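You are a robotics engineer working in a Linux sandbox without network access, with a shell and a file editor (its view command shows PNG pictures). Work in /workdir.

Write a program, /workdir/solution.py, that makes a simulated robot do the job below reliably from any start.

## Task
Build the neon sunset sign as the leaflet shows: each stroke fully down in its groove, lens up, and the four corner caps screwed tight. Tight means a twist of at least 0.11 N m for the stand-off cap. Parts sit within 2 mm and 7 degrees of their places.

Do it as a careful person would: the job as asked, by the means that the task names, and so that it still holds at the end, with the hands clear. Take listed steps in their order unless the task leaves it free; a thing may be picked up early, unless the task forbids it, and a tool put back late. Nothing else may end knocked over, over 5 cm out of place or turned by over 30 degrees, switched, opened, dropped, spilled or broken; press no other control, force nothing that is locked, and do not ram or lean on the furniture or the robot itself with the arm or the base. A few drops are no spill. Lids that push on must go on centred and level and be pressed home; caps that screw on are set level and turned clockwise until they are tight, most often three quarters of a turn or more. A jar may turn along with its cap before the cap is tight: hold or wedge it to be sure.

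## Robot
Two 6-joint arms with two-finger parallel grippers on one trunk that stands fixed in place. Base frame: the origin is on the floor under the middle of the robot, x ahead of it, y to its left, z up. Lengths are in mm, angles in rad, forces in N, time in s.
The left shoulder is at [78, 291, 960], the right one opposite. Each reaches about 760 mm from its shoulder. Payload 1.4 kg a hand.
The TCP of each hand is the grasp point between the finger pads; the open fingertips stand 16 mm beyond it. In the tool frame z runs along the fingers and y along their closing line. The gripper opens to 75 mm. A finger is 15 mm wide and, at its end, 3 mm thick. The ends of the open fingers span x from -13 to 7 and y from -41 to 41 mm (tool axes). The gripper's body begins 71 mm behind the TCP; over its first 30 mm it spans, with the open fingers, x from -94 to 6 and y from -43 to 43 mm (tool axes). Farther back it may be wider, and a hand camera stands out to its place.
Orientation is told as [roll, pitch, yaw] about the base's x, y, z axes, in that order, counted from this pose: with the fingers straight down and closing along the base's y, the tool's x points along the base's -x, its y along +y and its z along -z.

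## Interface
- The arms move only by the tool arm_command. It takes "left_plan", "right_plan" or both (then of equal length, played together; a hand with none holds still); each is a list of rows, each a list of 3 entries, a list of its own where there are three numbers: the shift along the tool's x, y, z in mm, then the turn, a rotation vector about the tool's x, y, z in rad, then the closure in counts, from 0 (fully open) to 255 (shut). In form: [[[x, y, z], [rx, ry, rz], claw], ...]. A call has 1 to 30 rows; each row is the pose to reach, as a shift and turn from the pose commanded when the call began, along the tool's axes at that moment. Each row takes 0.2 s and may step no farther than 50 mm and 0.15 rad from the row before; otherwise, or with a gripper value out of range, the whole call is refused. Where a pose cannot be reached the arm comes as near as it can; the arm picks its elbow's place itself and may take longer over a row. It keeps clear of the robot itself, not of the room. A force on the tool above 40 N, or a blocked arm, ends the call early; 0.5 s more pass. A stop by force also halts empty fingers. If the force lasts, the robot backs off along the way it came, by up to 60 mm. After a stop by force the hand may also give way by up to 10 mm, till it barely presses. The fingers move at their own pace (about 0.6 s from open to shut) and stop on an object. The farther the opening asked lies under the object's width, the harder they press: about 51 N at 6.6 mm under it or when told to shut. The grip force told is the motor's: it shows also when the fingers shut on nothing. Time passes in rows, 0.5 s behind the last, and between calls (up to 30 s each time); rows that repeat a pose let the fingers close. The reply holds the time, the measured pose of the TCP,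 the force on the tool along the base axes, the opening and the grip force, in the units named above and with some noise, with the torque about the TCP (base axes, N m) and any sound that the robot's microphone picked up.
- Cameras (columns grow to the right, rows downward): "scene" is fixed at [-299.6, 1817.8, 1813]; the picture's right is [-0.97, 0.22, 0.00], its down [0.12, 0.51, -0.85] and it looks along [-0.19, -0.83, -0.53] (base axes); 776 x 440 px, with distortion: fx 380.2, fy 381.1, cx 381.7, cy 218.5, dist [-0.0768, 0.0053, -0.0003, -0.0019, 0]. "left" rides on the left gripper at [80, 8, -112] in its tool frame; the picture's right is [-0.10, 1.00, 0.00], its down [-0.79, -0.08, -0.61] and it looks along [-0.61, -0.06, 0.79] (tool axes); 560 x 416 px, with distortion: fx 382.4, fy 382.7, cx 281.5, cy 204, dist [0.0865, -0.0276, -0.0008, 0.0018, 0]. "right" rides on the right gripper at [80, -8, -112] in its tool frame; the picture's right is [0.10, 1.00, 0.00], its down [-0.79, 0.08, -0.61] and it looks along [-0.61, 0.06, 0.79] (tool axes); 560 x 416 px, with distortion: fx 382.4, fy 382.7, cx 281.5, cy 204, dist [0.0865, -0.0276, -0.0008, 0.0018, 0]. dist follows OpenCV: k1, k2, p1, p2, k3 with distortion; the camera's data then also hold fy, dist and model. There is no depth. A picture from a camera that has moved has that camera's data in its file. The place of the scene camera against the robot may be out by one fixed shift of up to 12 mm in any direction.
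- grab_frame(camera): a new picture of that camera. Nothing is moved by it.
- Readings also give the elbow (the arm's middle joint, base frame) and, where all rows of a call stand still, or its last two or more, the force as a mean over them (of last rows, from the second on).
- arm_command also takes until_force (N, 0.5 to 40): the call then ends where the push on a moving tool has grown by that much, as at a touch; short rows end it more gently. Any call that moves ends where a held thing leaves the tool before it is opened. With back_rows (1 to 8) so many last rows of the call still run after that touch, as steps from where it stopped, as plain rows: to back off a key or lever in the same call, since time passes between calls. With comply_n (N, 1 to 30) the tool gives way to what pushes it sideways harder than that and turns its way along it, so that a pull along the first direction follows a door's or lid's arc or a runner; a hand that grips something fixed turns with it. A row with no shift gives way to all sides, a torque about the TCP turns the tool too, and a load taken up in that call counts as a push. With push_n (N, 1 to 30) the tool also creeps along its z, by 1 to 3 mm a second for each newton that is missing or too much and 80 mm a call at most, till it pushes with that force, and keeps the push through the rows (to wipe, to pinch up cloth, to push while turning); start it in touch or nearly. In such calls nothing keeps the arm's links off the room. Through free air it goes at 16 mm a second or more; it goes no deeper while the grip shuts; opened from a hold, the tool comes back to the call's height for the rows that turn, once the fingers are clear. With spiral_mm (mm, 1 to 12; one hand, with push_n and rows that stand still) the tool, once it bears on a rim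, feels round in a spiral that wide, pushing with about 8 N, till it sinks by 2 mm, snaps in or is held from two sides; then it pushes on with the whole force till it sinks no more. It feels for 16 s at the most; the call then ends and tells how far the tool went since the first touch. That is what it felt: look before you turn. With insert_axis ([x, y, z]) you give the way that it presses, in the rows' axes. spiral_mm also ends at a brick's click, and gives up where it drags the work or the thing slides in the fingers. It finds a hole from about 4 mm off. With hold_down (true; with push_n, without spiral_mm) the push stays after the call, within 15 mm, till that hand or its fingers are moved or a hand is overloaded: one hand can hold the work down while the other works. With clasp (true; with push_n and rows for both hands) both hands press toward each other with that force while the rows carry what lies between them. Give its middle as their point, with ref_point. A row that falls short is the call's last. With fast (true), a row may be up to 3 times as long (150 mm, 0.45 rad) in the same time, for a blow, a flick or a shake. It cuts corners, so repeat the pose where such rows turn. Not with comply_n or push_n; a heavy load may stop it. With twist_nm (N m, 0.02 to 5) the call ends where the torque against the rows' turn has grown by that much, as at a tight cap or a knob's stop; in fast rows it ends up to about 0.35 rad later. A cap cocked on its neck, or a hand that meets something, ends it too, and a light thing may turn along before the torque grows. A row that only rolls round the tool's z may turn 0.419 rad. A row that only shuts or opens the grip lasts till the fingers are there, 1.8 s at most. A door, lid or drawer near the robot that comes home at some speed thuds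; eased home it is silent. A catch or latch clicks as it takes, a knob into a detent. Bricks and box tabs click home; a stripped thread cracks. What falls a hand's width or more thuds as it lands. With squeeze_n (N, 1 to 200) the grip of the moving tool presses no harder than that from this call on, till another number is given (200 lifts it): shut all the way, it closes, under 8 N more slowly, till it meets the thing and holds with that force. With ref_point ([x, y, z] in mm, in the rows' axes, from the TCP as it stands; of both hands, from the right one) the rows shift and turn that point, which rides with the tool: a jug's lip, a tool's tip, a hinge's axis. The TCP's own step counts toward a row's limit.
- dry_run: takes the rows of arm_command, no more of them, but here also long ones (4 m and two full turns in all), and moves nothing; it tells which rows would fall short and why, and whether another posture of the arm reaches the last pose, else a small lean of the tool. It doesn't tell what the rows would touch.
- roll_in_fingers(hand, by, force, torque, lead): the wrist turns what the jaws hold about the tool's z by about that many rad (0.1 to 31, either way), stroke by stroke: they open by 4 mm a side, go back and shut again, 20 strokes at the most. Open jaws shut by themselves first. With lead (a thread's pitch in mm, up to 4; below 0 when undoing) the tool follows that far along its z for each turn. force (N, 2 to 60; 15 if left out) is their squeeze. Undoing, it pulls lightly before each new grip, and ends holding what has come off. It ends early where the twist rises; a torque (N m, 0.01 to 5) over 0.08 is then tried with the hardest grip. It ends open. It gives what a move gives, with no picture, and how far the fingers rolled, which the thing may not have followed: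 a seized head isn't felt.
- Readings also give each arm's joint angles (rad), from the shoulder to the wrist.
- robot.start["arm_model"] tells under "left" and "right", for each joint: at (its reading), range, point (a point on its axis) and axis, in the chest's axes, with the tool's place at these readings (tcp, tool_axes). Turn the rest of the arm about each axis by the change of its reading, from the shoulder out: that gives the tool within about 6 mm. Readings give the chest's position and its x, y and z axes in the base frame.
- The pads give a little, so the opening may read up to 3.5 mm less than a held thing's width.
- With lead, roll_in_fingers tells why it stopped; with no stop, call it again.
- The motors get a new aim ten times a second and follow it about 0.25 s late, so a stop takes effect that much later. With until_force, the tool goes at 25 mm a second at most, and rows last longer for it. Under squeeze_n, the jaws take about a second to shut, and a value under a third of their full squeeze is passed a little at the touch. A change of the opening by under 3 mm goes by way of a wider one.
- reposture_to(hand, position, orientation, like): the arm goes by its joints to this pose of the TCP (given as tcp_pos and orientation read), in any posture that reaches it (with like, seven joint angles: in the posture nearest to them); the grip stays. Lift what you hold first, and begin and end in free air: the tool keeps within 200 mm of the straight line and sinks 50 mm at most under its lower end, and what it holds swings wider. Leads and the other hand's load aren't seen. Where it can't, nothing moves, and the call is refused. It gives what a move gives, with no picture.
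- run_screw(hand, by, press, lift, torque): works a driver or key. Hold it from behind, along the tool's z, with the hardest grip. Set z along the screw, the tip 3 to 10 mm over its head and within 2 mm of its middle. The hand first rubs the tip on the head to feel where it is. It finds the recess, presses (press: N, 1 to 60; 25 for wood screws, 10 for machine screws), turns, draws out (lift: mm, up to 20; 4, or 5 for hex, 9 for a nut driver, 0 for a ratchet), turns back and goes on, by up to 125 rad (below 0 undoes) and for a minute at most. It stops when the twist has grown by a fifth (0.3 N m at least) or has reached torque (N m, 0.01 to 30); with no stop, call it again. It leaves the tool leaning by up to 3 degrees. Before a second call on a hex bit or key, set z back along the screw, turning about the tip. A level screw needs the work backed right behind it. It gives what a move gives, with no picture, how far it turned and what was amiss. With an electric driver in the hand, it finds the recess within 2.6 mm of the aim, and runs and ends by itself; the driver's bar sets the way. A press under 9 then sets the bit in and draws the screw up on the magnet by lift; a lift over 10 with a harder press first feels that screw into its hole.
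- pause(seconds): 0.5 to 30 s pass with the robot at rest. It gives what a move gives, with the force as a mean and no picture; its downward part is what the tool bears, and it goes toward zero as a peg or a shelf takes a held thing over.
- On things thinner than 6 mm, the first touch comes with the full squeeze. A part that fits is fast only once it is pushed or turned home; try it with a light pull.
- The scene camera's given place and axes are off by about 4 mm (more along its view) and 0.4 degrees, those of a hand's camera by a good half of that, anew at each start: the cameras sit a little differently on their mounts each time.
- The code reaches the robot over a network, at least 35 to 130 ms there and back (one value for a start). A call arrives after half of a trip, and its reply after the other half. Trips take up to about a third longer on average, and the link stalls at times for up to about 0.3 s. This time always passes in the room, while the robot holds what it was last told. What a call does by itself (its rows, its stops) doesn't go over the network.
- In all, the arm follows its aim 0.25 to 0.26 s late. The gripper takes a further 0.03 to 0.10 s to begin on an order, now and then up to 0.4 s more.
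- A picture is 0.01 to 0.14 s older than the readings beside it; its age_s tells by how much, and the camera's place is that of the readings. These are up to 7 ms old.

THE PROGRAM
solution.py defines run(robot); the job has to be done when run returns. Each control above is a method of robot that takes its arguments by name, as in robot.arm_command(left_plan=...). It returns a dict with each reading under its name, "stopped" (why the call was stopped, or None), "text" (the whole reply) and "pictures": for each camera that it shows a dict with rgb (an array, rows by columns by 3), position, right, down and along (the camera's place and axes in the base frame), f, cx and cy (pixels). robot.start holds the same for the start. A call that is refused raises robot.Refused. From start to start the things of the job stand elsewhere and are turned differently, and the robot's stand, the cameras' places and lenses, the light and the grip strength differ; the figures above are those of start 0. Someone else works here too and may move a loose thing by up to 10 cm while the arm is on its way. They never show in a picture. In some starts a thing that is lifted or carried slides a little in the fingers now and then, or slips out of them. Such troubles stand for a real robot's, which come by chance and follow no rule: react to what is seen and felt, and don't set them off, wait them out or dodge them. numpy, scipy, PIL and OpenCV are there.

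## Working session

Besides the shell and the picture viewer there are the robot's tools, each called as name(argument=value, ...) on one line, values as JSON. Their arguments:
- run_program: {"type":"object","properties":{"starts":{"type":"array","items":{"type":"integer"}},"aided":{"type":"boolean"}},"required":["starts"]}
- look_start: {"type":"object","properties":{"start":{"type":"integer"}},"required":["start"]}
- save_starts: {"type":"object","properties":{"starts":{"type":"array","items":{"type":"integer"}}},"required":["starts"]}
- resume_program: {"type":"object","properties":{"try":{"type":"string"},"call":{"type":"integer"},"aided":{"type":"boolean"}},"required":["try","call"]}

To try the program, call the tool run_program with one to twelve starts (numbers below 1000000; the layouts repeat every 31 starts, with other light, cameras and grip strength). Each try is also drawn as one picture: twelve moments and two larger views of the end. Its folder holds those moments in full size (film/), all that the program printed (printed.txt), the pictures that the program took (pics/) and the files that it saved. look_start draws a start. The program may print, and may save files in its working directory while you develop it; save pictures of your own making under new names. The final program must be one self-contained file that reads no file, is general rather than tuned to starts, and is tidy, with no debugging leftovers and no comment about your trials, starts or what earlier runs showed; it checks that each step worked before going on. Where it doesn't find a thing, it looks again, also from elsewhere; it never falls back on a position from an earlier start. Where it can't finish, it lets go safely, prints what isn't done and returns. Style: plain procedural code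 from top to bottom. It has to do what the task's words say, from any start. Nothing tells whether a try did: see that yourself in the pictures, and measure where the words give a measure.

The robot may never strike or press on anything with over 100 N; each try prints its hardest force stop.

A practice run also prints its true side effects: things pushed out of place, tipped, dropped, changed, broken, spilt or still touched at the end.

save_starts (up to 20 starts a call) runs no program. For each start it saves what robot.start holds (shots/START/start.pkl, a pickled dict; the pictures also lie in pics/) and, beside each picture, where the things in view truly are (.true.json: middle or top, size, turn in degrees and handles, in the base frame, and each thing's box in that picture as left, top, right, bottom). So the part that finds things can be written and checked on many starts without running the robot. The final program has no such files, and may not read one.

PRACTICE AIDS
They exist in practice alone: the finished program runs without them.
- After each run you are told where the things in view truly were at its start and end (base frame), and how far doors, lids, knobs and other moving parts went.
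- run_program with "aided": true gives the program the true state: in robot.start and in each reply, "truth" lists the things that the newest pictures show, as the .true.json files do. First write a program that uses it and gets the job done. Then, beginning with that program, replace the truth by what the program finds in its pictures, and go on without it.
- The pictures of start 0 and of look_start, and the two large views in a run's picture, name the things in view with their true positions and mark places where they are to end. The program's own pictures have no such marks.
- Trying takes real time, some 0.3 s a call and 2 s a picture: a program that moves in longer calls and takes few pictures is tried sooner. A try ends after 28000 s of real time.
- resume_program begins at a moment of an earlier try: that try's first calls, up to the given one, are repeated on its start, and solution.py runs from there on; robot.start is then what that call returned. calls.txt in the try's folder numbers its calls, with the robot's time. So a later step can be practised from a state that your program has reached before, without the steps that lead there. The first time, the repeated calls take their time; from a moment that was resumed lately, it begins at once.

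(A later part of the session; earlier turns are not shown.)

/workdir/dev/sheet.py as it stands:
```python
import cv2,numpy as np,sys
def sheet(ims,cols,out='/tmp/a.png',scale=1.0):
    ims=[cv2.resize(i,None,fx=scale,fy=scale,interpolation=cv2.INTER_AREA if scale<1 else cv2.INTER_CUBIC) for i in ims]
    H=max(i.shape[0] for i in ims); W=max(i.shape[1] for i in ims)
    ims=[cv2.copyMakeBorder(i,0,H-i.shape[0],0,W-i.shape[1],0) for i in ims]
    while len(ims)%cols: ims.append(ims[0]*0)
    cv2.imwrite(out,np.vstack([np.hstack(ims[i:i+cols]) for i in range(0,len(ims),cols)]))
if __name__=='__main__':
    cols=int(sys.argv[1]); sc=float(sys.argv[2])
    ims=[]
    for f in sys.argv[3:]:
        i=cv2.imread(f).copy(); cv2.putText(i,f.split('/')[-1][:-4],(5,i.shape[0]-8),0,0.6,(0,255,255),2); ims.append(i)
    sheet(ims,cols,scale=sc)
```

```bash
cd /workdir/dev; ls; wc -l src/*; cat ld.py
```

```text
ba.pkl
ba.py
base0.py
board0.py
bview.py
cam0.py
cov.py
d_main.py
edge.py
endv.py
fake.py
final.py
final_v11.py
fitb.py
full.py
gerr.py
ins.py
kerr.py
kin0.py
layouts.pkl
ld.py
lib.py
lib_old.py
mk.sh
mkx.py
moved.py
mp.py
oracle.py
oracle2.py
poses0.pkl
pv.py
reach.py
rel.py
s_main.py
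sheet.py
src
src_v1
src_v10
src_v11
src_v12
src_v2
src_v3
src_v4
src_v5
src_v6
src_v7
src_v8
src_v9
t.py
t1.py
t10.py
t11.py
t12.py
t13.py
t14.py
t15.py
t16.py
t17.py
t18.py
t19.py
t2.py
t20.py
t21.py
t22.py
t23.py
t24.py
t3.py
t4.py
t5.py
t6.py
t7.py
t8.py
t9.py
tr.py
truths.pkl
undef.py
upd.py
votes.py
x_cap.py
x_first.py
x_ins.py
x_ins2.py
x_main.py
x_ring.py
x_servo.py
x_steep.py
x_survey.py
    32 src/dbg.py
   376 src/p1_geom.py
   270 src/p2_board.py
   274 src/p3_parts.py
   170 src/p4_motion.py
   530 src/p5_plan.py
   125 src/p6_survey.py
   177 src/p7_a_look.py
   338 src/p7_b_handle.py
   190 src/p7_c_board.py
   160 src/p7_d_stroke.py
   163 src/p7_e_cap.py
    64 src/p8_main.py
  2869 total
import lib,glob,pickle,cv2,numpy as np,json,re,copy
from lib import *
from sheet import sheet
np.set_printoptions(linewidth=200,suppress=True)
lib.log=lambda *a: print(*[np.round(x, 2).tolist() if isinstance(x, (np.ndarray, float, np.floating)) else x for x in a])
def load(run):
    d=glob.glob(f'/workdir/runs/{run}')[0]
    D=pickle.load(open(d+'/dump.pkl','rb'))
    D['files']=[f for f in sorted(glob.glob(d+'/pics/*.png'),key=lambda f:int(f.split('/')[-1].split('_')[0])) if '/000_' not in f]
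    ARM.clear(); ARM.update(copy.deepcopy(D['arm'])); WORLD.clear(); WORLD.update(copy.deepcopy(D['world'])); D['dir']=d
    return D
def getview(D,i,final=False):
    v=D['views'][i]; pic=dict(v['picture']); pic['rgb']=cv2.imread(D['files'][i])[...,::-1]
    if not final:
        s=copy.deepcopy(v['state']); ARM.update(s['arm']); WORLD.update(s['world'])
    w=make_view(v['hand'],pic,v['joints'],v['width']); w['n']=i
    return w
def bgr(view): return view['rgb'][...,::-1].copy()
def crop(view,c,r,z,gamma=1.0):
    M=np.array([[z,0,-z*(c[0]-r[0])],[0,z,-z*(c[1]-r[1])]],float)
    im=cv2.warpAffine(bgr(view),M,(int(2*r[0]*z),int(2*r[1]*z)),flags=cv2.INTER_CUBIC)
    im=(255*(im/255.)**gamma).astype(np.uint8)
    return im,lambda p:(np.asarray(p)-np.array(c)+r)*z
def dots(im,P,col=(0,255,255),r=1):
    for p in np.reshape(P,(-1,2)):
        if abs(p).max()<5000: cv2.circle(im,(int(p[0]*8),int(p[1]*8)),int(r*8),col,-1,cv2.LINE_AA,3)
def draw(im,v,kind,T,f=lambda p:p,col=(0,255,255),r=1,sunk=False):
    rel=inverse(v['camera'])@T; p,d,a,b=(SUNK_CREASES if sunk else CREASES)[kind].transpose(1,0,2); s=inverse(rel)[:3,3]-p
    dots(im,f(to_pixels(v,apply(rel,p[((a*s).sum(1)>0)!=((b*s).sum(1)>0)]))),col,r)
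KN={'neon sun':'sun','neon ray':'ray','neon hull':'hull','neon mainsail':'mainsail','neon jib':'jib','long neon wave':'long wave','short neon wave':'short wave','neon gull':'gull','stand-off cap':'cap'}
def truth(s):
    th={}
    for c in ['scene','left','right']:
        for t in json.load(open(f'/workdir/shots/{int(s)%31}/pics/000_{c}.true.json'))['things']: th[(t['name'],tuple(t['centre']))]=t
    return list(th.values())
def show(D,idx,cols=4,scale=0.85,zoom=None):
    ims=[]
    for i in idx:
        im=cv2.imread(D['files'][i])
        if zoom: im=cv2.resize(im[max(0,150-zoom*3//4):150+zoom*3//4,280-zoom:280+zoom],None,fx=280/zoom,fy=280/zoom,interpolation=cv2.INTER_CUBIC)
        cv2.putText(im,'v%d'%i,(5,im.shape[0]-8),0,0.7,(0,255,255),2); ims.append(im)
    sheet(ims,cols,scale=scale)
```

```bash
cd /workdir/dev; cat src/p6_survey.py src/p7_a_look.py
```

```text
# ---------------------------------------------------------------- the survey

# Place, heading and tilt of the left hand for views of the whole table; the right hand mirrors them.
SURVEY = [(228, 335, 975, 60, 10), (228, 280, 945, 40, -10), (228, 445, 945, -20, 0), (228, 335, 945, -40, 0),
          (170, 170, 945, -50, 10), (315, 140, 955, -32, 10), (422, 108, 945, -28, 14), (468, 225, 975, 0, 20),
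          (420, 335, 975, 20, 20), (420, 335, 975, 60, 10)]
KIT = {**{kind: sum(groove[0] == kind for groove in GROOVES) for kind in LINES}, 'cap': len(STUDS)}
# Distance, roll, tilt, sideways lean and the place looked at, for the calibration's views of the board.
BOARD_VIEWS = [(280, -85, 25, 0, 0, 40), (200, -45, 15, -15, -40, 60), (200, 0, 35, 0, 30, -40),
               (220, 20, -5, 0, -60, 70), (270, 45, 25, 15, 0, 0), (220, 90, 20, 0, 0, 60), (180, -15, 10, 0, -40, 90)]


def begin(robot):
    WORLD.clear()
    WORLD.update(robot=robot, board=flat_pose(-900, 0, BOARD_Z, 0), filled=set(), capped=set(), tight=set(),
                 things=[], fixtures=PLATE, searches=0)
    for hand in HANDS:
        ARM[hand] = {'errors': np.zeros(len(ERROR_SPREAD)), 'sights': [], 'claw': 0, 'held': None, 'stop': '',
                     'adrift': False, 'swinging': False, 'wood': np.array([166.0, 138.0, 99.0])}
        if hand in robot.start['pictures']:
            learn_wood(hand, robot.start['pictures'][hand]['rgb'])
    take_readings(robot.start)
    for hand in HANDS:
        ARM[hand]['aim'] = ARM[hand]['read']


def refreshed(view):
    """The view with its camera's pose by the newest calibration."""
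    view['camera'] = true_pose(view['hand'], view['joints']) @ true_mount(view['hand'])
    view['free'] = free_of_hand(view)
    return view


def board_known():
    return WORLD['board'][0, 3] > 0


def sight_board(view):
    """Looks for the board in a view, and adds what is seen of it to the calibration."""
    board = WORLD['board']
    if board_known():
        fit = search_board(refreshed(view), board[:2, 3], 60, yaw_of(board) + np.radians(np.arange(-15, 16, 3)))
    else:
        fit = search_board(refreshed(view), (500, 0), 270, np.radians(np.arange(0, 360, 4)))
    if fit and fit['hits'] > (80 if board_known() else 150):
        if not board_known():
            WORLD['board'] = levelled(view['camera'] @ fit['relative'], BOARD_Z)
        record_board(view, fit)
        calibrate()
    log('board', view['hand'], fit and (fit['hits'], round(fit['share'], 2)), WORLD['board'][:2, 3])  #DBG


def levelled(T, level):
    return flat_pose(T[0, 3], T[1, 3], level, yaw_of(T))


def off_board(view):
    """A test for places on the table that the board doesn't hide in this view."""
    def test(place):
        seen = apply(inverse(WORLD['board']), on_level(view, project(view, place), BOARD_Z)[0])
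        return (np.abs(seen[:2]) > BOARD_HALF).any()
    return test


def on_open_table(place):
    cell = np.rint(cells_of(place)).astype(int)
    return at_pixels(WORLD['table'], cell) and not at_pixels(WORLD['fixtures'] > TABLE_Z + 42, cell)


def sightings(views):
    """The loose things in these views; each as a list of its sightings, the best one first."""
    def line_of(fit):
        return apply(fit['pose'], MESHES[fit['kind']].mean(1))[:, :2]

    fits, groups = [], []
    for view in views:
        beside_board = off_board(view)
        for fit in find_things(view, KINDS, where=lambda place: on_open_table(place) and beside_board(place)):
            fits.append(dict(fit, view=view))
    for fit in sorted(fits, key=lambda fit: -fit['score']):
        same = [group for group in groups if group[0]['kind'] == fit['kind']]
        group = next((group for group in same if norm((group[0]['pose'] - fit['pose'])[:2, 3]) < 22), None)
        if group:
            group.append(fit)
        elif (fit['score'] > 0.5 and len(same) < KIT[fit['kind']]
              and all(norm(line_of(fit)[:, None] - line_of(other)).min() > 9 for other, *_ in groups)):
            groups.append([fit])
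    return groups


def survey():
    """Finds the board, calibrates both arms on it, and finds all that lies on the table; False without a board."""
    views = []
    for hand in HANDS:
        park(hand)
    for hand in HANDS:
        for spot in SURVEY:
            travel(hand, mirrored_pose(hand, *spot), SHUT)
            views.append(look(hand))
            if spot[1] < 200:
                sight_board(views[-1])
        for distance, roll, tilt, side, x, y in BOARD_VIEWS if board_known() else []:
            s = SIDE[hand]
            T = view_pose(hand, WORLD['board'][:3, 3] + [x, y * s, 0], distance, roll * s, tilt, side * s)
            if T is not None and travel(hand, T):
                views.append(look(hand))
                sight_board(views[-1])
        park(hand)
    if not board_known():
        return False
    map_table([refreshed(view) for view in views])
    groups = sightings(views)
    marks = []
    for number, group in enumerate(groups):
        for fit in group:
            if fit['score'] > 0.62 and fit['sight'] > 0.9:
                view, middle = fit['view'], apply(fit['pose'], [0, 0, CAP_HEIGHT if fit['kind'] == 'cap' else 8])
                marks.append({'hand': view['hand'], 'joints': view['joints'], 'thing': number,
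                              'line': apply(inverse(view['camera']), middle), 'height': middle[2]})
    calibrate(marks)
    WORLD['things'] = [new_thing(group[0]['kind'], levelled(group[0]['pose'], TABLE_Z)) for group in groups]
    log('things', sorted((g[0]['kind'], g[0]['pose'][:2, 3].round().tolist(), round(float(g[0]['score']), 2), len(g)) for g in groups))  #DBG
    log('errors', *[ARM[h]['errors'] / ERROR_SPREAD for h in HANDS])  #DBG
    return True

# ---------------------------------------------------------------- looking again

MOST_SEARCHES = 14


def known(kind):
    return [thing for thing in WORLD['things'] if thing['kind'] == kind]


def forget(thing):
    WORLD['things'] = things_but(thing)


def nearer_hand(point):
    return min(HANDS, key=lambda hand: norm(point - SHOULDER[hand]))


def visit(hand, T):
    """A view from this pose, with the other arm out of the way."""
    park(OTHER[hand])
    travel(hand, T, SHUT)
    return look(hand)


def views_of(point, distance, first=None):
    """Views of a point, one after the other, from ever other sides."""
    first = first or nearer_hand(point)
    for hand, roll, tilt in ((first, 0, 0), (first, 60, 10), (OTHER[first], 0, 10), (first, -60, 10)):
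        T = view_pose(hand, point, distance, roll * SIDE[hand], tilt)
        if T is not None:
            yield visit(hand, T)


def close_views(hand, T, degrees):
    """Close views of a thing at the pose T from about these directions in its frame, then from farther off."""
    maps, poses = height_maps(), []
    for off in np.radians([0, 25, -25, 50, -50]):
        for yaw in yaw_of(T) + np.radians(degrees) + off:
            for tilt in np.radians([15, 25, 33]):
                at = tool_pose(T[:3, 3] + [-12 * math.cos(yaw), -12 * math.sin(yaw), 62], yaw, tilt)
                if ease(hand, at) > 0.03 and clearance(maps, at, hand_points(hand, 50)) > 15:
                    poses.append((3 * abs(off) + norm(turn_of(inverse(tool(hand)) @ at)), yaw, at))
                    break
    while poses:
        _, yaw, at = min(poses, key=lambda entry: entry[0])
        poses = [entry for entry in poses if abs(wrap(entry[1] - yaw)) > 0.6]
        park(OTHER[hand])
        travel(hand, at, claw_for(50))
        yield look(hand)
    yield from views_of(T[:3, 3], 220)


def loose_pixels(view):
    """The free pixels less those of the strokes and caps that are in place."""
    board, mask = WORLD['board'], view['free'].copy()
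    for groove in WORLD['filled']:
        mask[silhouette(view, GROOVES[groove][0], board @ seat_of(groove), 3) > 0] = 0
    for stud in WORLD['capped']:
        mask[silhouette(view, 'cap', pose(stud_place(stud) + [0, 0, 2]), 5) > 0] = 0
    return mask


def without_grooves(view, mask):
    """A mask less the empty grooves, whose floors look like white strokes."""
    mask = mask.copy()
    for groove, (kind, *_) in enumerate(GROOVES):
        pixels = project(view, apply(WORLD['board'] @ seat_of(groove), MESHES[kind][:, [1, 9]] + [0, 0, 1]))
        if groove not in WORLD['filled'] and at_pixels(view['free'], pixels).any():
            cv2.polylines(mask, [np.int32(pixels[:, 0]), np.int32(pixels[:, 1])], False, 0, 3)
            cv2.fillPoly(mask, [np.int32(np.vstack([pixels[:, 0], pixels[::-1, 1]]))], 0)
    return mask


def inspect_cap(thing):
    """Looks at a cap from several sides, and tells it as it stands, or as it lies with its hole at one end."""
    upright, lying, rounds, for_flip = thing['pose'], thing['pose'], [], 0.0
    middle = box_points((-4, 0, CAP_RADIUS - 4), (4, 0, CAP_RADIUS + 4), 0.5)
    for _, view in zip(range(4), close_views(nearer_hand(lying[:3, 3]), lying, range(0, 360, 90))):
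        points, fit = shine_near(view, upright, CAP_HEIGHT), lying_cap_fit(view, lying)
        if points is not None and fit:
            upright, lying = pose((*points.mean(0)[:2], upright[2, 3])), fit['pose']
            rounds.append(roundness(points))
            facing = unit((view['camera'] - lying)[:3, 3]) @ lying[:3, 1]
            face = project(view, apply(lying, middle + [0, np.sign(facing) * CAP_HEIGHT / 2, 0]))
            for_flip += facing * (abs(facing) > 0.35) * (min(at_pixels(colour_mask(view, 'white'), face).mean(), 0.3) - 0.12)
            log('  inspect', rounds[-1], fit['share'], facing, at_pixels(colour_mask(view, 'white'), face).mean(), lying[:3, 3], math.degrees(yaw_of(lying)), true_near(lying[:3, 3]))  #DBG
        if len(rounds) == 2 and min(rounds) > 0.935:
            break
    if rounds and np.mean(rounds) < 0.913:
        return new_thing('fallen cap', lying @ flat_pose(0, 0, 0, math.pi * (for_flip > 0)), thing['askew'])
    return new_thing('cap', upright, thing['askew'])


def take_in(view, kind):
    """Notes a thing of this kind that the view shows and that isn't known yet; True if there is one."""
    mask, beside_board = loose_pixels(view), off_board(view)
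    loose = dict(view, free=without_grooves(view, mask) if COLOUR_OF[kind] == 'white' else mask)
    kinds = [other for other, colour in COLOUR_OF.items() if colour == COLOUR_OF[kind]]
    wanted = [other for other in kinds if other.split()[-1] == kind.split()[-1]]
    fits = (find_things(loose, kinds, TABLE_Z, lambda place: on_open_table(place) and beside_board(place))
            + find_things(loose, kinds, BOARD_Z, lambda place: not beside_board(place)))
    log('  take_in', kind, [(f['kind'], f['pose'][:3, 3].round().tolist(), round(float(f['score']), 2)) for f in fits])  #DBG
    new = [fit for fit in fits if fit['kind'] in wanted and fit['score'] > 0.42
           and all(norm((fit['pose'] - thing['pose'])[:2, 3]) > 13 for other in wanted for thing in known(other))]
    if new:
        fit = max(new, key=lambda fit: fit['score'])
        on_board = fit['pose'][2, 3] > TABLE_Z + 15
        thing = new_thing(fit['kind'], levelled(fit['pose'], BOARD_Z if on_board else TABLE_Z), on_board)
        WORLD['things'].append(inspect_cap(thing) if 'cap' in wanted else thing)
    return bool(new)


def search(kind, near):
    """Looks for a missing thing, first near a place and then all over the table."""
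    log('SEARCH', kind, near)  #DBG
    if any(take_in(view, kind) for view in views_of(near, 270)):
        return True
    WORLD['searches'] += 1
    if WORLD['searches'] > MOST_SEARCHES:
        return False
    locate_board()
    aside = (0, 0, 0, 9 * (WORLD['searches'] % 3 - 1), 0)
    poses = [(hand, within_reach(hand, mirrored_pose(hand, *np.add(spot, aside)))) for hand in HANDS for spot in SURVEY]
    poses.sort(key=lambda entry: (entry[0] != nearer_hand(near), norm(entry[1][:2, 3] - near[:2]) // 150))
    return any(take_in(visit(hand, T), kind) for hand, T in poses)


def see_board(view, near, hidden=0):
    """Measures where the board lies as this hand sees it in this posture; False if it isn't seen."""
    board, about = WORLD['board'], pose((near[0], near[1], BOARD_Z))
    view = dict(view, free=view['free'] & (1 - hidden))
    fit = fit_board(view, inverse(view['camera']) @ board,
                    stiffness=stiffness_about(board, about, (3, 3, 1.0, 0.004, 0.004, 0.02)))
    if fit:  #DBG
        d = inverse(about) @ view['camera'] @ fit['relative'] @ inverse(board) @ about  #DBG
        log('  board', d[:3, 3], np.degrees(turn_of(d)), fit['hits'], fit['share'])  #DBG
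    if not fit or fit['hits'] < 30 or fit['share'] < 0.52:
        return False
    WORLD['board'] = view['camera'] @ fit['relative']
    return True


def see_stud(view, stud):
    """Shifts the board's place so that a bare stud is where it shows, bright on the dark board."""
    T, marks = WORLD['board'] @ pose((*STUDS[stud], 0)), np.arange(-24, 25) / 4
    body, about = (silhouette(view, 'stud', T, margin) for margin in (0, 4))
    ground = np.zeros(body.shape, np.uint8)
    fill_hull(ground, project(view, apply(WORLD['board'], np.c_[(BOARD_HALF - 4) * np.sign(STUDS), np.zeros(4)])))
    ground &= view['free'] & (1 - held_pixels(view))
    shifts = np.dstack([*np.meshgrid(marks, marks), np.zeros((len(marks),) * 2)]).reshape(-1, 3)
    middle = apply(T, (0, 0, STUD_HEIGHT / 2))
    moves = project(view, middle + shifts) - project(view, middle)
    pixels, inside = np.argwhere(about)[:, ::-1], body[about > 0] > 0
    dark = at_pixels(ground, pixels)
    if dark.sum() < 50:
        return
    shade = view['smooth'][..., :2].sum(2)
    bright = np.float32(ground * (np.clip(5 * (shade / np.median(shade[about & ground > 0][~inside[dark]]) - 1.1), 0, 1) - 0.5))
    scores = sample(bright, pixels + moves[:, None]) @ (2.0 * inside - 1) / (0.5 * len(pixels))
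    log('  stud', stud, shifts[scores.argmax()] @ WORLD['board'][:3, :3], scores.max())  #DBG
    if scores.max() > 0.45:
        WORLD['board'] = shifted(WORLD['board'], shifts[scores.argmax()])


def locate_board(hand=None):
    """Finds the board anew, from views of the whole of it; False if it isn't found."""
    board = WORLD['board']
    for count, view in enumerate(views_of(board[:3, 3], 280, hand)):
        view = dict(view, free=view['free'] & (1 - held_pixels(view)))
        fit = search_board(view, board[:2, 3], 135, yaw_of(board) + np.radians(np.arange(-45, 46, 3)) * (1 + count // 2))
        T = fit and view['camera'] @ fit['relative']
        log('  locate', fit and (fit['hits'], round(float(fit['share']), 2), T[:3, 3].round(1).tolist(), round(math.degrees(yaw_of(T)), 1), round(lean_of(T), 1)), true_board())  #DBG
        if fit and fit['hits'] > 130 and abs(T[2, 3] - BOARD_Z) < 8 and lean_of(T) < 3:
            WORLD['board'] = levelled(T, BOARD_Z)
            return True
    return False
```

```bash
cd /workdir/dev; cat src/p7_b_handle.py
```

```text
# ---------------------------------------------------------------- picking up and putting down

def holding(hand):
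    held = ARM[hand]['held']
    return held is not None and -4.5 < ARM[hand]['width'] - GRASPS[held['kind']]['width'][held['grasp']] < 3


def held_pose(hand):
    return tool(hand) @ ARM[hand]['held']['grip']


def held_pixels(view):
    held = ARM[view['hand']]['held']
    return silhouette(view, held['kind'], held_pose(view['hand']), 4) if held else 0


def close_spread(thing):
    return np.diag(1 / np.square([30, 30, 1.5 if thing['askew'] else 0.7, 0.003, 0.003, 0.001 if thing['kind'] == 'cap' else 1.0]))


def refit(view, thing, reaches=(10, 7, 5, 3, 2)):
    """Corrects a thing's pose from close by; False if it isn't there as it was thought to be."""
    kind, T = thing['kind'], thing['pose']
    fit = lying_cap_fit(view, T) if kind == 'fallen cap' else fit_thing(view, kind, T, close_spread(thing), reaches)
    if kind in LINES and not (fit and fit['share'] > 0.35):
        wide = fit_thing(view, kind, T, close_spread(thing), (22, 15, 10, 7, 5, 3, 2))
        fit = wide if wide and wide['share'] > 0.6 else fit
    if fit:  #DBG
        log('  refit', kind, (fit['pose'] - T)[:3, 3], math.degrees(wrap(yaw_of(fit['pose']) - yaw_of(T))), fit.get('hits'), fit['share'], fit.get('miss'))  #DBG
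    # A flank in deep shade loses its colour, and with it its part of the outline.
    if not fit or fit['share'] < (0.22 if kind in LINES and overlap(view, kind, fit['pose'])[0] > 0.64 else 0.35):
        return thing['askew'] and overlap(view, kind, T)[0] > 0.35
    if COLOUR_OF[kind] == 'yellow' and fit['miss'] > 0.6 and not thing['askew']:
        rival = ray_fit(view, 'fallen ray' if kind == 'ray' else 'ray', fit['pose'], close_spread(thing))
        if rival and rival['miss'] < fit['miss'] - 0.2:
            return False
    thing['pose'] = fit['pose']
    return True


WALLS = {kind: stroke_mesh(kind, np.array([(side, z) for side in (4, -4) for z in (4, 6, 8, 10, 11)]), 0.5).reshape(-1, 3)
         for kind in LINES}


def squared_up(kind, grip, width):
    """A thing's pose in the tool's frame once the closing pads have turned and centred it."""
    if kind not in WALLS:
        return shifted(grip, (0, -grip[1, 3], 0))
    for _ in range(2):
        x, y, z = apply(grip, WALLS[kind]).T
        touched = (z < TIP[2]) & (x < FINGER[0, 1]) & (x > np.interp(-z, -FINGER[:, 0], FINGER[:, 2])) & (np.abs(y) < width / 2 + 8)
        if touched.sum() > 3:
            points = np.c_[x, y, z][touched]
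            turns = [turned(np.eye(4), angle * grip[:3, 2], points.mean(0)) for angle in np.radians(np.arange(-12, 12.1, 0.25))]
            turn = min(turns, key=lambda turn: np.ptp(apply(turn, points)[:, 1]))
            across = apply(turn, points)[:, 1]
            grip = shifted(turn @ grip, (0, -(across.max() + across.min()) / 2, 0))
    return grip


def see_grip(view):
    """Measures how the held thing lies in the fingers; False if it has slid there too far for that."""
    held, at = ARM[view['hand']]['held'], true_pose(view['hand'], view['joints'])
    if held['kind'] not in CREASES:
        return True
    T, pads, mesh = at @ held['taken'], at @ pose(TIP), MESHES[held['kind']]
    firm, slid = (fit_thing(view, held['kind'], T, stiffness_about(T, pads, spread), reaches) for spread, reaches in (
        ((0.2, 0.2, 0.03, 0.001, 0.001, 0.002), (5, 3, 2, 2)), ((1, 0.2, 0.3, 0.001, 0.02, 0.002), (12, 9, 6, 4, 3, 2, 2))))
    log('  grip', *[fit and ((inverse(at) @ fit['pose'] - held['taken'])[:3, 3].round(1).tolist(), round(float(fit['share']), 2), round(float(fit['miss']), 2)) for fit in (firm, slid)])  #DBG
    if (slid and slid['miss'] < min(firm['miss'] - 0.35 if firm else 1.0, 1.0)
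            and norm(apply(slid['pose'], mesh) - apply(T, mesh)).mean() > 2.2):
        held['grip'] = held['taken'] = inverse(at) @ slid['pose']
        log('SLID')  #DBG
    elif slid and held['kind'] == 'cap' and slid['miss'] < min(firm['miss'] if firm else 1.0, 1.0):
        held['grip'] = inverse(at) @ slid['pose']
    elif firm and firm['share'] > 0.4:
        held['grip'] = inverse(at) @ firm['pose']
    inner = cv2.erode(silhouette(view, held['kind'], at @ held['grip']), np.ones((3, 3), np.uint8)) & view['free']
    shown = (inner & colour_mask(view, COLOUR_OF[held['kind']])).sum() / max(inner.sum(), 1)
    log('  shown', shown, held.get('shown'), 'SLIPPED' if shown <= held.get('shown', 0) - 0.35 else '')  #DBG
    return shown > held.setdefault('shown', shown) - 0.35


def let_go(hand, room):
    """Opens the fingers by this much, and wider where there is space for that, and leaves upward."""
    unload(hand)
    maps, width, held = height_maps(), ARM[hand]['width'] + room, ARM[hand]['held']
    if held:
        draw_thing(maps[0], held['kind'], held_pose(hand))
    for _ in range(3):
        width += 3 * (clearance(maps, raised(tool(hand), 4), hand_points(hand, width + 7)) > 0)
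    set_grip(hand, width)
    ARM[hand]['held'] = None
    rise(hand, 38)


def find_dropped(hand):
    """Looks for the thing that this hand has lost."""
    kind, below = ARM[hand]['held']['kind'], apply(tool(hand), TIP) * [1, 1, 0] + [0, 0, TABLE_Z + 15]
    print(f'The {kind} has slipped out of the {hand} hand.')
    log('DROPPED', kind, below, ARM[hand]['width'])  #DBG
    ARM[hand]['held'] = None
    set_grip(hand, ARM[hand]['width'] + PICK_ROOM)
    rise(hand, 30)
    search(kind, below)


def pick(plan):
    """Takes a thing as planned; False, with what is known brought up to date, where that fails."""
    hand, thing, grasp = plan['hand'], plan['thing'], plan['grasp']
    kind, (degrees, wider, _) = thing['kind'], SKEWS[plan['skew']]
    table, hold = GRASPS[kind], skewed(kind, grasp, degrees)
    opening = table['width'][grasp] + PICK_ROOM + wider + 6 * thing['askew']
    park(OTHER[hand])
    travel(hand, above(hand, thing['pose'] @ hold, 40), claw_for(opening))
    for height, reaches, allowed in ((40, (10, 7, 5, 3, 2), 12), (15, (6, 4, 3, 2), 5)):
        if height < 40:
            settle(hand, raised(thing['pose'] @ hold, height), 3, 5, 0.03, 2)
        view, expected = look(hand), thing['pose']
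        if not refit(view, thing, reaches):
            print(f'The {kind} is not seen where it was.')
            forget(thing)
            if not take_in(view, kind):
                search(kind, expected[:3, 3])
            return False
        if norm((thing['pose'] - expected)[:3, 3]) > allowed or abs(wrap(yaw_of(thing['pose']) - yaw_of(expected))) > 0.25:
            return False
    goal = thing['pose'] @ hold
    if settle(hand, goal, 2.2, 1.2, 0.025) or norm(miss_of(hand, goal)[0] * [1, 1, 1.6]) < 4.5:
        set_grip(hand, 0, squeeze_n=200)
    grip = squared_up(kind, inverse(tool(hand)) @ goal @ inverse(table['pose'][grasp]), table['width'][grasp])
    ARM[hand]['held'] = dict(thing, grasp=grasp, grip=grip, taken=grip)
    log('closed', ARM[hand]['width'], WORLD['reply'][hand + '_grasp_force'], 'level', thing['pose'][2, 3], 'miss', miss_of(hand, goal)[0])  #DBG
    if not holding(hand) or miss_of(hand, goal)[0][2] < -3.8:
        blame(thing, hand, grasp)
        let_go(hand, max(4, opening - ARM[hand]['width']))
        return False
    forget(thing)
    see_grip(look(hand))
    return True


def carry(hand, T):
    """Brings the held thing to the pose T; False, after a search for it, if it is lost on the way."""
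    park(OTHER[hand])
    for _ in range(2):
        if not holding(hand) or travel(hand, within_reach(hand, T @ inverse(ARM[hand]['held']['grip']))):
            break
    if not holding(hand):
        find_dropped(hand)
    return holding(hand)


def put_down(hand, place):
    """Sets the held thing down on the table."""
    held = ARM[hand]['held']
    if not carry(hand, raised(place, 9)):
        return
    see_grip(look(hand))
    goal, lag = place @ inverse(held['grip']), lag_of(hand)
    drive(hand, [pushing(hand, raised(goal, height), apply(goal, TIP), (0, 0, -force), lag)
                 for height, force in ((5, 0), (2, 0), (-1, 0.5), (-3, 1.2), (-3, 1.2))])
    log('DOWN', held['kind'], (held_pose(hand) - place)[:3, 3])  #DBG
    thing = dict(new_thing(held['kind'], levelled(held_pose(hand), TABLE_Z)), moves=held['moves'] + 1, troubles=held['troubles'])
    let_go(hand, PICK_ROOM)
    WORLD['things'].append(thing)


def set_aside(hand, onward=None):
    """Puts the held thing on a free place, from where it can be taken by a grasp of low onward cost."""
    held = ARM[hand]['held']
    grasps = np.arange(len(GRASPS[held['kind']]['cost']))
    first = {other: np.where((grasps == held['grasp']) & (other == hand), 0, np.inf) for other in HANDS}
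    plan = staging_plan(held, first, onward or any_grasp(held['kind'])) or staging_plan(held, first, first)
    put_down(hand, plan['place'] if plan else held['pose'])


def move_away(thing, avoid):
    """Takes a thing to a place outside of an area of the map; False if no way to do that is seen."""
    maps = height_maps()
    picks = {hand: pick_costs(hand, thing, maps) for hand in HANDS}
    plan = staging_plan(thing, {hand: picks[hand][0] for hand in HANDS}, any_grasp(thing['kind']), avoid)
    log('AWAY', thing['kind'], thing['pose'][:2, 3], plan and plan['place'][:2, 3])  #DBG
    if plan and pick(dict(plan, thing=thing, skew=picks[plan['hand']][1][plan['grasp']])):
        put_down(plan['hand'], plan['place'])
    return plan is not None


def can_pick(thing, maps):
    return any(pick_costs(hand, thing, maps)[0].min() < LAST_RESORT for hand in HANDS)


# ---------------------------------------------------------------- getting at what lies too far off or too close to others

# The jib serves as a rake.  This is its corner, with x along its long side and its foot turned back toward y.
HOOK = flat_pose(*-LINE_MIDDLES['jib'], 0, math.atan2(*-LINES['jib'][0][::-1]))
HOOK_SIDES = [complex(*apply(inverse(HOOK), MESHES['jib'][end, 5])[:2]) for end in (1, -2)]
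# The ground that it takes, with room to spare and with next to none.
RAKE_OUTLINES = [stroke_mesh('jib', np.linspace((-half, 0), (half, 0), 5)).reshape(-1, 3) for half in (8, 5)]
# A pull goes along the long side, or veers toward the foot's side; the hand rises as it comes in.
RAKE_STROKE, RAKE_FRICTION, RAKE_WAYS = 70.0, 0.25, -np.exp(-1j * np.array([0, 0.3, 0.6]))
RAKE_STEPS = np.array([[HOOK @ pose(RAKE_STROKE * share * np.array([way.real, way.imag, 0]), (0, 0.25 * share, 0))
                        @ inverse(HOOK) for share in np.linspace(0, 1, 11)] for way in RAKE_WAYS])


def outline_of(thing):
    return apply(thing['pose'], MESHES[thing['kind']][::2, ::5].reshape(-1, 3))


def gap_to_board(boards, points):
    """How far some points lie outside of the board at these poses, at the least."""
    local = (points - boards[..., None, :3, 3]) @ boards[..., :3, :2]
    return (np.abs(local) - BOARD_HALF).max(-1).min(-1)


def raked_by(thing, hooks, ways):
    """How far pulls would shift a thing, as it is pushed out of the hook step by step; places are complex numbers here."""
    mesh = MESHES[thing['kind']]
    reach = PROFILE[:, 0].max() + norm((mesh - mesh.mean(1, keepdims=True))[..., :2]).max()
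    points = apply(thing['pose'], mesh.mean(1)[1:-1:2] if len(mesh) > 2 else mesh.mean(1))
    # The hook is taken to come down a little wide of its aim.
    line = start = (points - hooks[:, None, :3, 3]) @ hooks[:, :3, :2] @ [1, 1j] + 2j
    spread, ways = start[0].var() + 20, ways[:, None]
    for _, side in product(range(round(RAKE_STROKE / 2.5)), HOOK_SIDES):
        line = line - 2.5 / len(HOOK_SIDES) * ways
        gaps, arms = line - np.clip((line / side).real, 0, 1) * side, line - line.mean(1, keepdims=True)
        gap, arm = (np.take_along_axis(values, np.abs(gaps).argmin(1)[:, None], 1) for values in (gaps, arms))
        normal = np.exp(1j * np.angle(gap))
        push = normal * np.exp(1j * np.clip(np.angle(ways / normal), -RAKE_FRICTION, RAKE_FRICTION))
        lever = (arm.conj() * push).imag
        yielding = spread * (push / normal).real + np.maximum(lever * (arm.conj() * normal).imag, 0)
        line = line + np.maximum(reach - np.abs(gap), 0) / yielding * (spread * push + 1j * lever * arms)
    shifts = (line - start + RAKE_STROKE * ways).mean(1)[:, None]
    return (shifts.real * hooks[:, :3, 0] + shifts.imag * hooks[:, :3, 1]) * [1, 1, 0]


def hooking_poses(thing, heading, maps):
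    """Poses of the jib with its foot behind a thing and clear of everything, and how awkward each one is."""
    line = apply(thing['pose'], MESHES[thing['kind']].mean(1)) * [1, 1, 0] + [0, 0, TABLE_Z]
    points = line[2:-2:max(2, len(line) // 8)] if len(line) > 8 else line[:1]
    # With the hook raised a little the hand leans more, and so reaches farther.
    hooks, awkward = map(np.array, zip(*[
        (pose((0, 0, max(3, 1.5 + 72 * lean)), (0, 0, heading + turn))
         @ pose((0.67 * aside + short, -aside, 0), (0, -lean, 0)) @ inverse(HOOK), abs(short - 18) / 20 + abs(turn) + 25 * lean)
        for turn in np.radians(range(-30, 41, 10)) for aside in range(10, 31, 4)
        for short in (12, 15, 18, 23, 30) for lean in (0, 0.035, 0.07)]))
    poses = np.concatenate([shifted(hooks, point) for point in points])
    roomy, free = (clearance(maps[:1] * 2, poses, (outline, outline[:1] + [0, 0, 4])) > 1 for outline in RAKE_OUTLINES)
    return poses[free], (np.tile(awkward, len(points)) + 3 * ~roomy)[free]


def raking_ways(hand, thing, maps):
    """For each grasp of the jib the cost of raking a thing in with it, and the jib's poses through that pull."""
    holds, outward = GRASPS['jib']['pose'], (thing['pose'][:3, 3] - SHOULDER[hand]) * [1, 1, 0]
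    costs, pulls = np.full(len(holds), np.inf), np.zeros((len(holds), *RAKE_STEPS.shape[1:]))
    if (thing['kind'] == 'jib' or any(GROOVES[groove][0] == 'jib' for groove in WORLD['filled'])
            or norm(outward) < 600 or hand != nearer_hand(thing['pose'][:3, 3])):
        return costs, pulls
    places, penalties = hooking_poses(thing, math.atan2(outward[1], outward[0]), maps)
    on_hook = inverse(HOOK) @ holds
    grasps = np.nonzero(((on_hook @ [*TIP, 1])[:, 0] < -50) & (on_hook[:, 0, 2] > 0.5) & (len(places) > 0))[0]
    reaches = np.array([pose_costs(hand, places @ holds[grasp], np.full(len(places), 12), maps) for grasp in grasps])
    if not np.isfinite(reaches).any():
        return costs, pulls
    beside = ((thing['pose'] - places @ HOOK)[:, :3, 3] * (places @ HOOK)[:, :3, 1]).sum(1)
    likely = np.argsort(penalties + reaches.min(0) + beside / 5)[:400]
    chosen, ways = np.repeat(likely, len(RAKE_WAYS)), np.tile(np.arange(len(RAKE_WAYS)), len(likely))
    shifts = raked_by(thing, places[chosen] @ HOOK, RAKE_WAYS[ways])
    gains = norm(outward) - norm(outward + shifts)
    jammed = np.array([gap_to_board(WORLD['board'], outline_of(thing) + shift) < 3 for shift in shifts])
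    penalties = penalties[chosen] + np.where(gains > 2, (55 - np.minimum(gains, 55)) / 6, np.inf) + 6 * jammed
    for grasp, reach in zip(grasps, reaches):
        later = pose_costs(hand, places[chosen] @ RAKE_STEPS[ways, 3] @ holds[grasp], np.full(len(chosen), 12), maps)
        totals = penalties + reach[chosen] + 0.1 * later
        costs[grasp], pulls[grasp] = totals.min(), places[chosen[totals.argmin()]] @ RAKE_STEPS[ways[totals.argmin()]]
    return costs, pulls


def rake(thing):
    """Draws a thing nearer, with the loose jib for a hook; False where that can't be done."""
    hand, seen = nearer_hand(thing['pose'][:3, 3]), thing['pose']
    inward = RAKE_STROKE * unit((SHOULDER[hand] - seen[:3, 3]) * [1, 1, 0])
    costs = {other: raking_ways(other, thing, height_maps(things_but(*known('jib'))))[0] for other in HANDS}
    if gap_to_board(WORLD['board'], outline_of(thing) + inward) < 0 or not np.isfinite(costs[hand]).any():
        return False
    if fetch('jib', lambda other, maps: costs[other] - costs[hand].min()) is None:
        return False
    print(f'The {thing["kind"]} is out of reach; raking it in.')
    held = ARM[hand]['held']
    cost, pull = (values[held['grasp']] for values in raking_ways(hand, thing, height_maps()))
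    log('RAKE', thing['kind'], seen[:2, 3], pull[0][:3, 3], lean_of(pull[0]), (pull[-1] - pull[0])[:2, 3], cost)  #DBG
    if np.isfinite(cost) and carry(hand, raised(pull[0], 24)):
        view = look(hand)
        see_grip(view)
        if refit(dict(view, free=view['free'] & (1 - held_pixels(view))), thing):
            path = shifted(pull, (thing['pose'] - seen)[:3, 3]) @ inverse(held['grip'])
            settle(hand, within_reach(hand, path[0]), 3, 2.5, 0.03, 4)
            look(hand)  #DBG
            if miss_of(hand, path[0])[0][2] > -7:
                lag, shift = lag_of(hand), (pull[-1] - pull[0])[:3, 3] * [1, 1, 0]
                drive(hand, [pushing(hand, T, T[:3, 3], np.zeros(3), lag) for T in path[1:]])
                look(hand)  #DBG
                drive(hand, [shifted(aim(hand), -0.08 * shift)])
                thing['pose'] = shifted(thing['pose'], 0.8 * shift)
            rise(hand, 35)
    if ARM[hand]['held']:
        set_aside(hand)
    forget(thing)
    search(thing['kind'], thing['pose'][:3, 3])
    return True


def room_for(thing, maps):
    """Points on a hand that takes a thing in the best way, or else rakes it in; None if neither can be done."""
    kind, ways = thing['kind'], []
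    for hand in HANDS:
        costs, skews = pick_costs(hand, thing, maps)
        ways.append((costs.min(), hand, thing['pose'] @ skewed(kind, costs.argmin(), SKEWS[skews[costs.argmin()]][0])))
    for hand in HANDS if min(way[0] for way in ways) > LAST_RESORT / 2 else ():
        costs, pulls = raking_ways(hand, thing, maps)
        ways.append((LAST_RESORT / 2 + costs.min(), hand, pulls[costs.argmin(), 0] @ GRASPS['jib']['pose'][costs.argmin()]))
    cost, hand, T = min(ways, key=lambda way: way[0])
    return apply(T, np.vstack(hand_points(hand, 44))) if np.isfinite(cost) else None


def clear_round(thing):
    """Moves away a neighbour that keeps the hands from a thing; False if that wouldn't help."""
    room = room_for(thing, height_maps([thing]))
    if room is None:
        return False
    area = np.zeros(MAP_SHAPE, np.uint8)
    fill_hull(area, cells_of(np.vstack([room[room[:, 2] < thing['pose'][2, 3] + 28], outline_of(thing)])))
    near, avoid = cv2.dilate(area, disc(22)), cv2.dilate(area, disc(60))
    others = [other for other in things_but(thing) if at_pixels(near, cells_of(outline_of(other))).any()]
    others.sort(key=lambda other: not can_pick(thing, height_maps(things_but(other))))
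    return any(move_away(other, avoid) for other in others)
```

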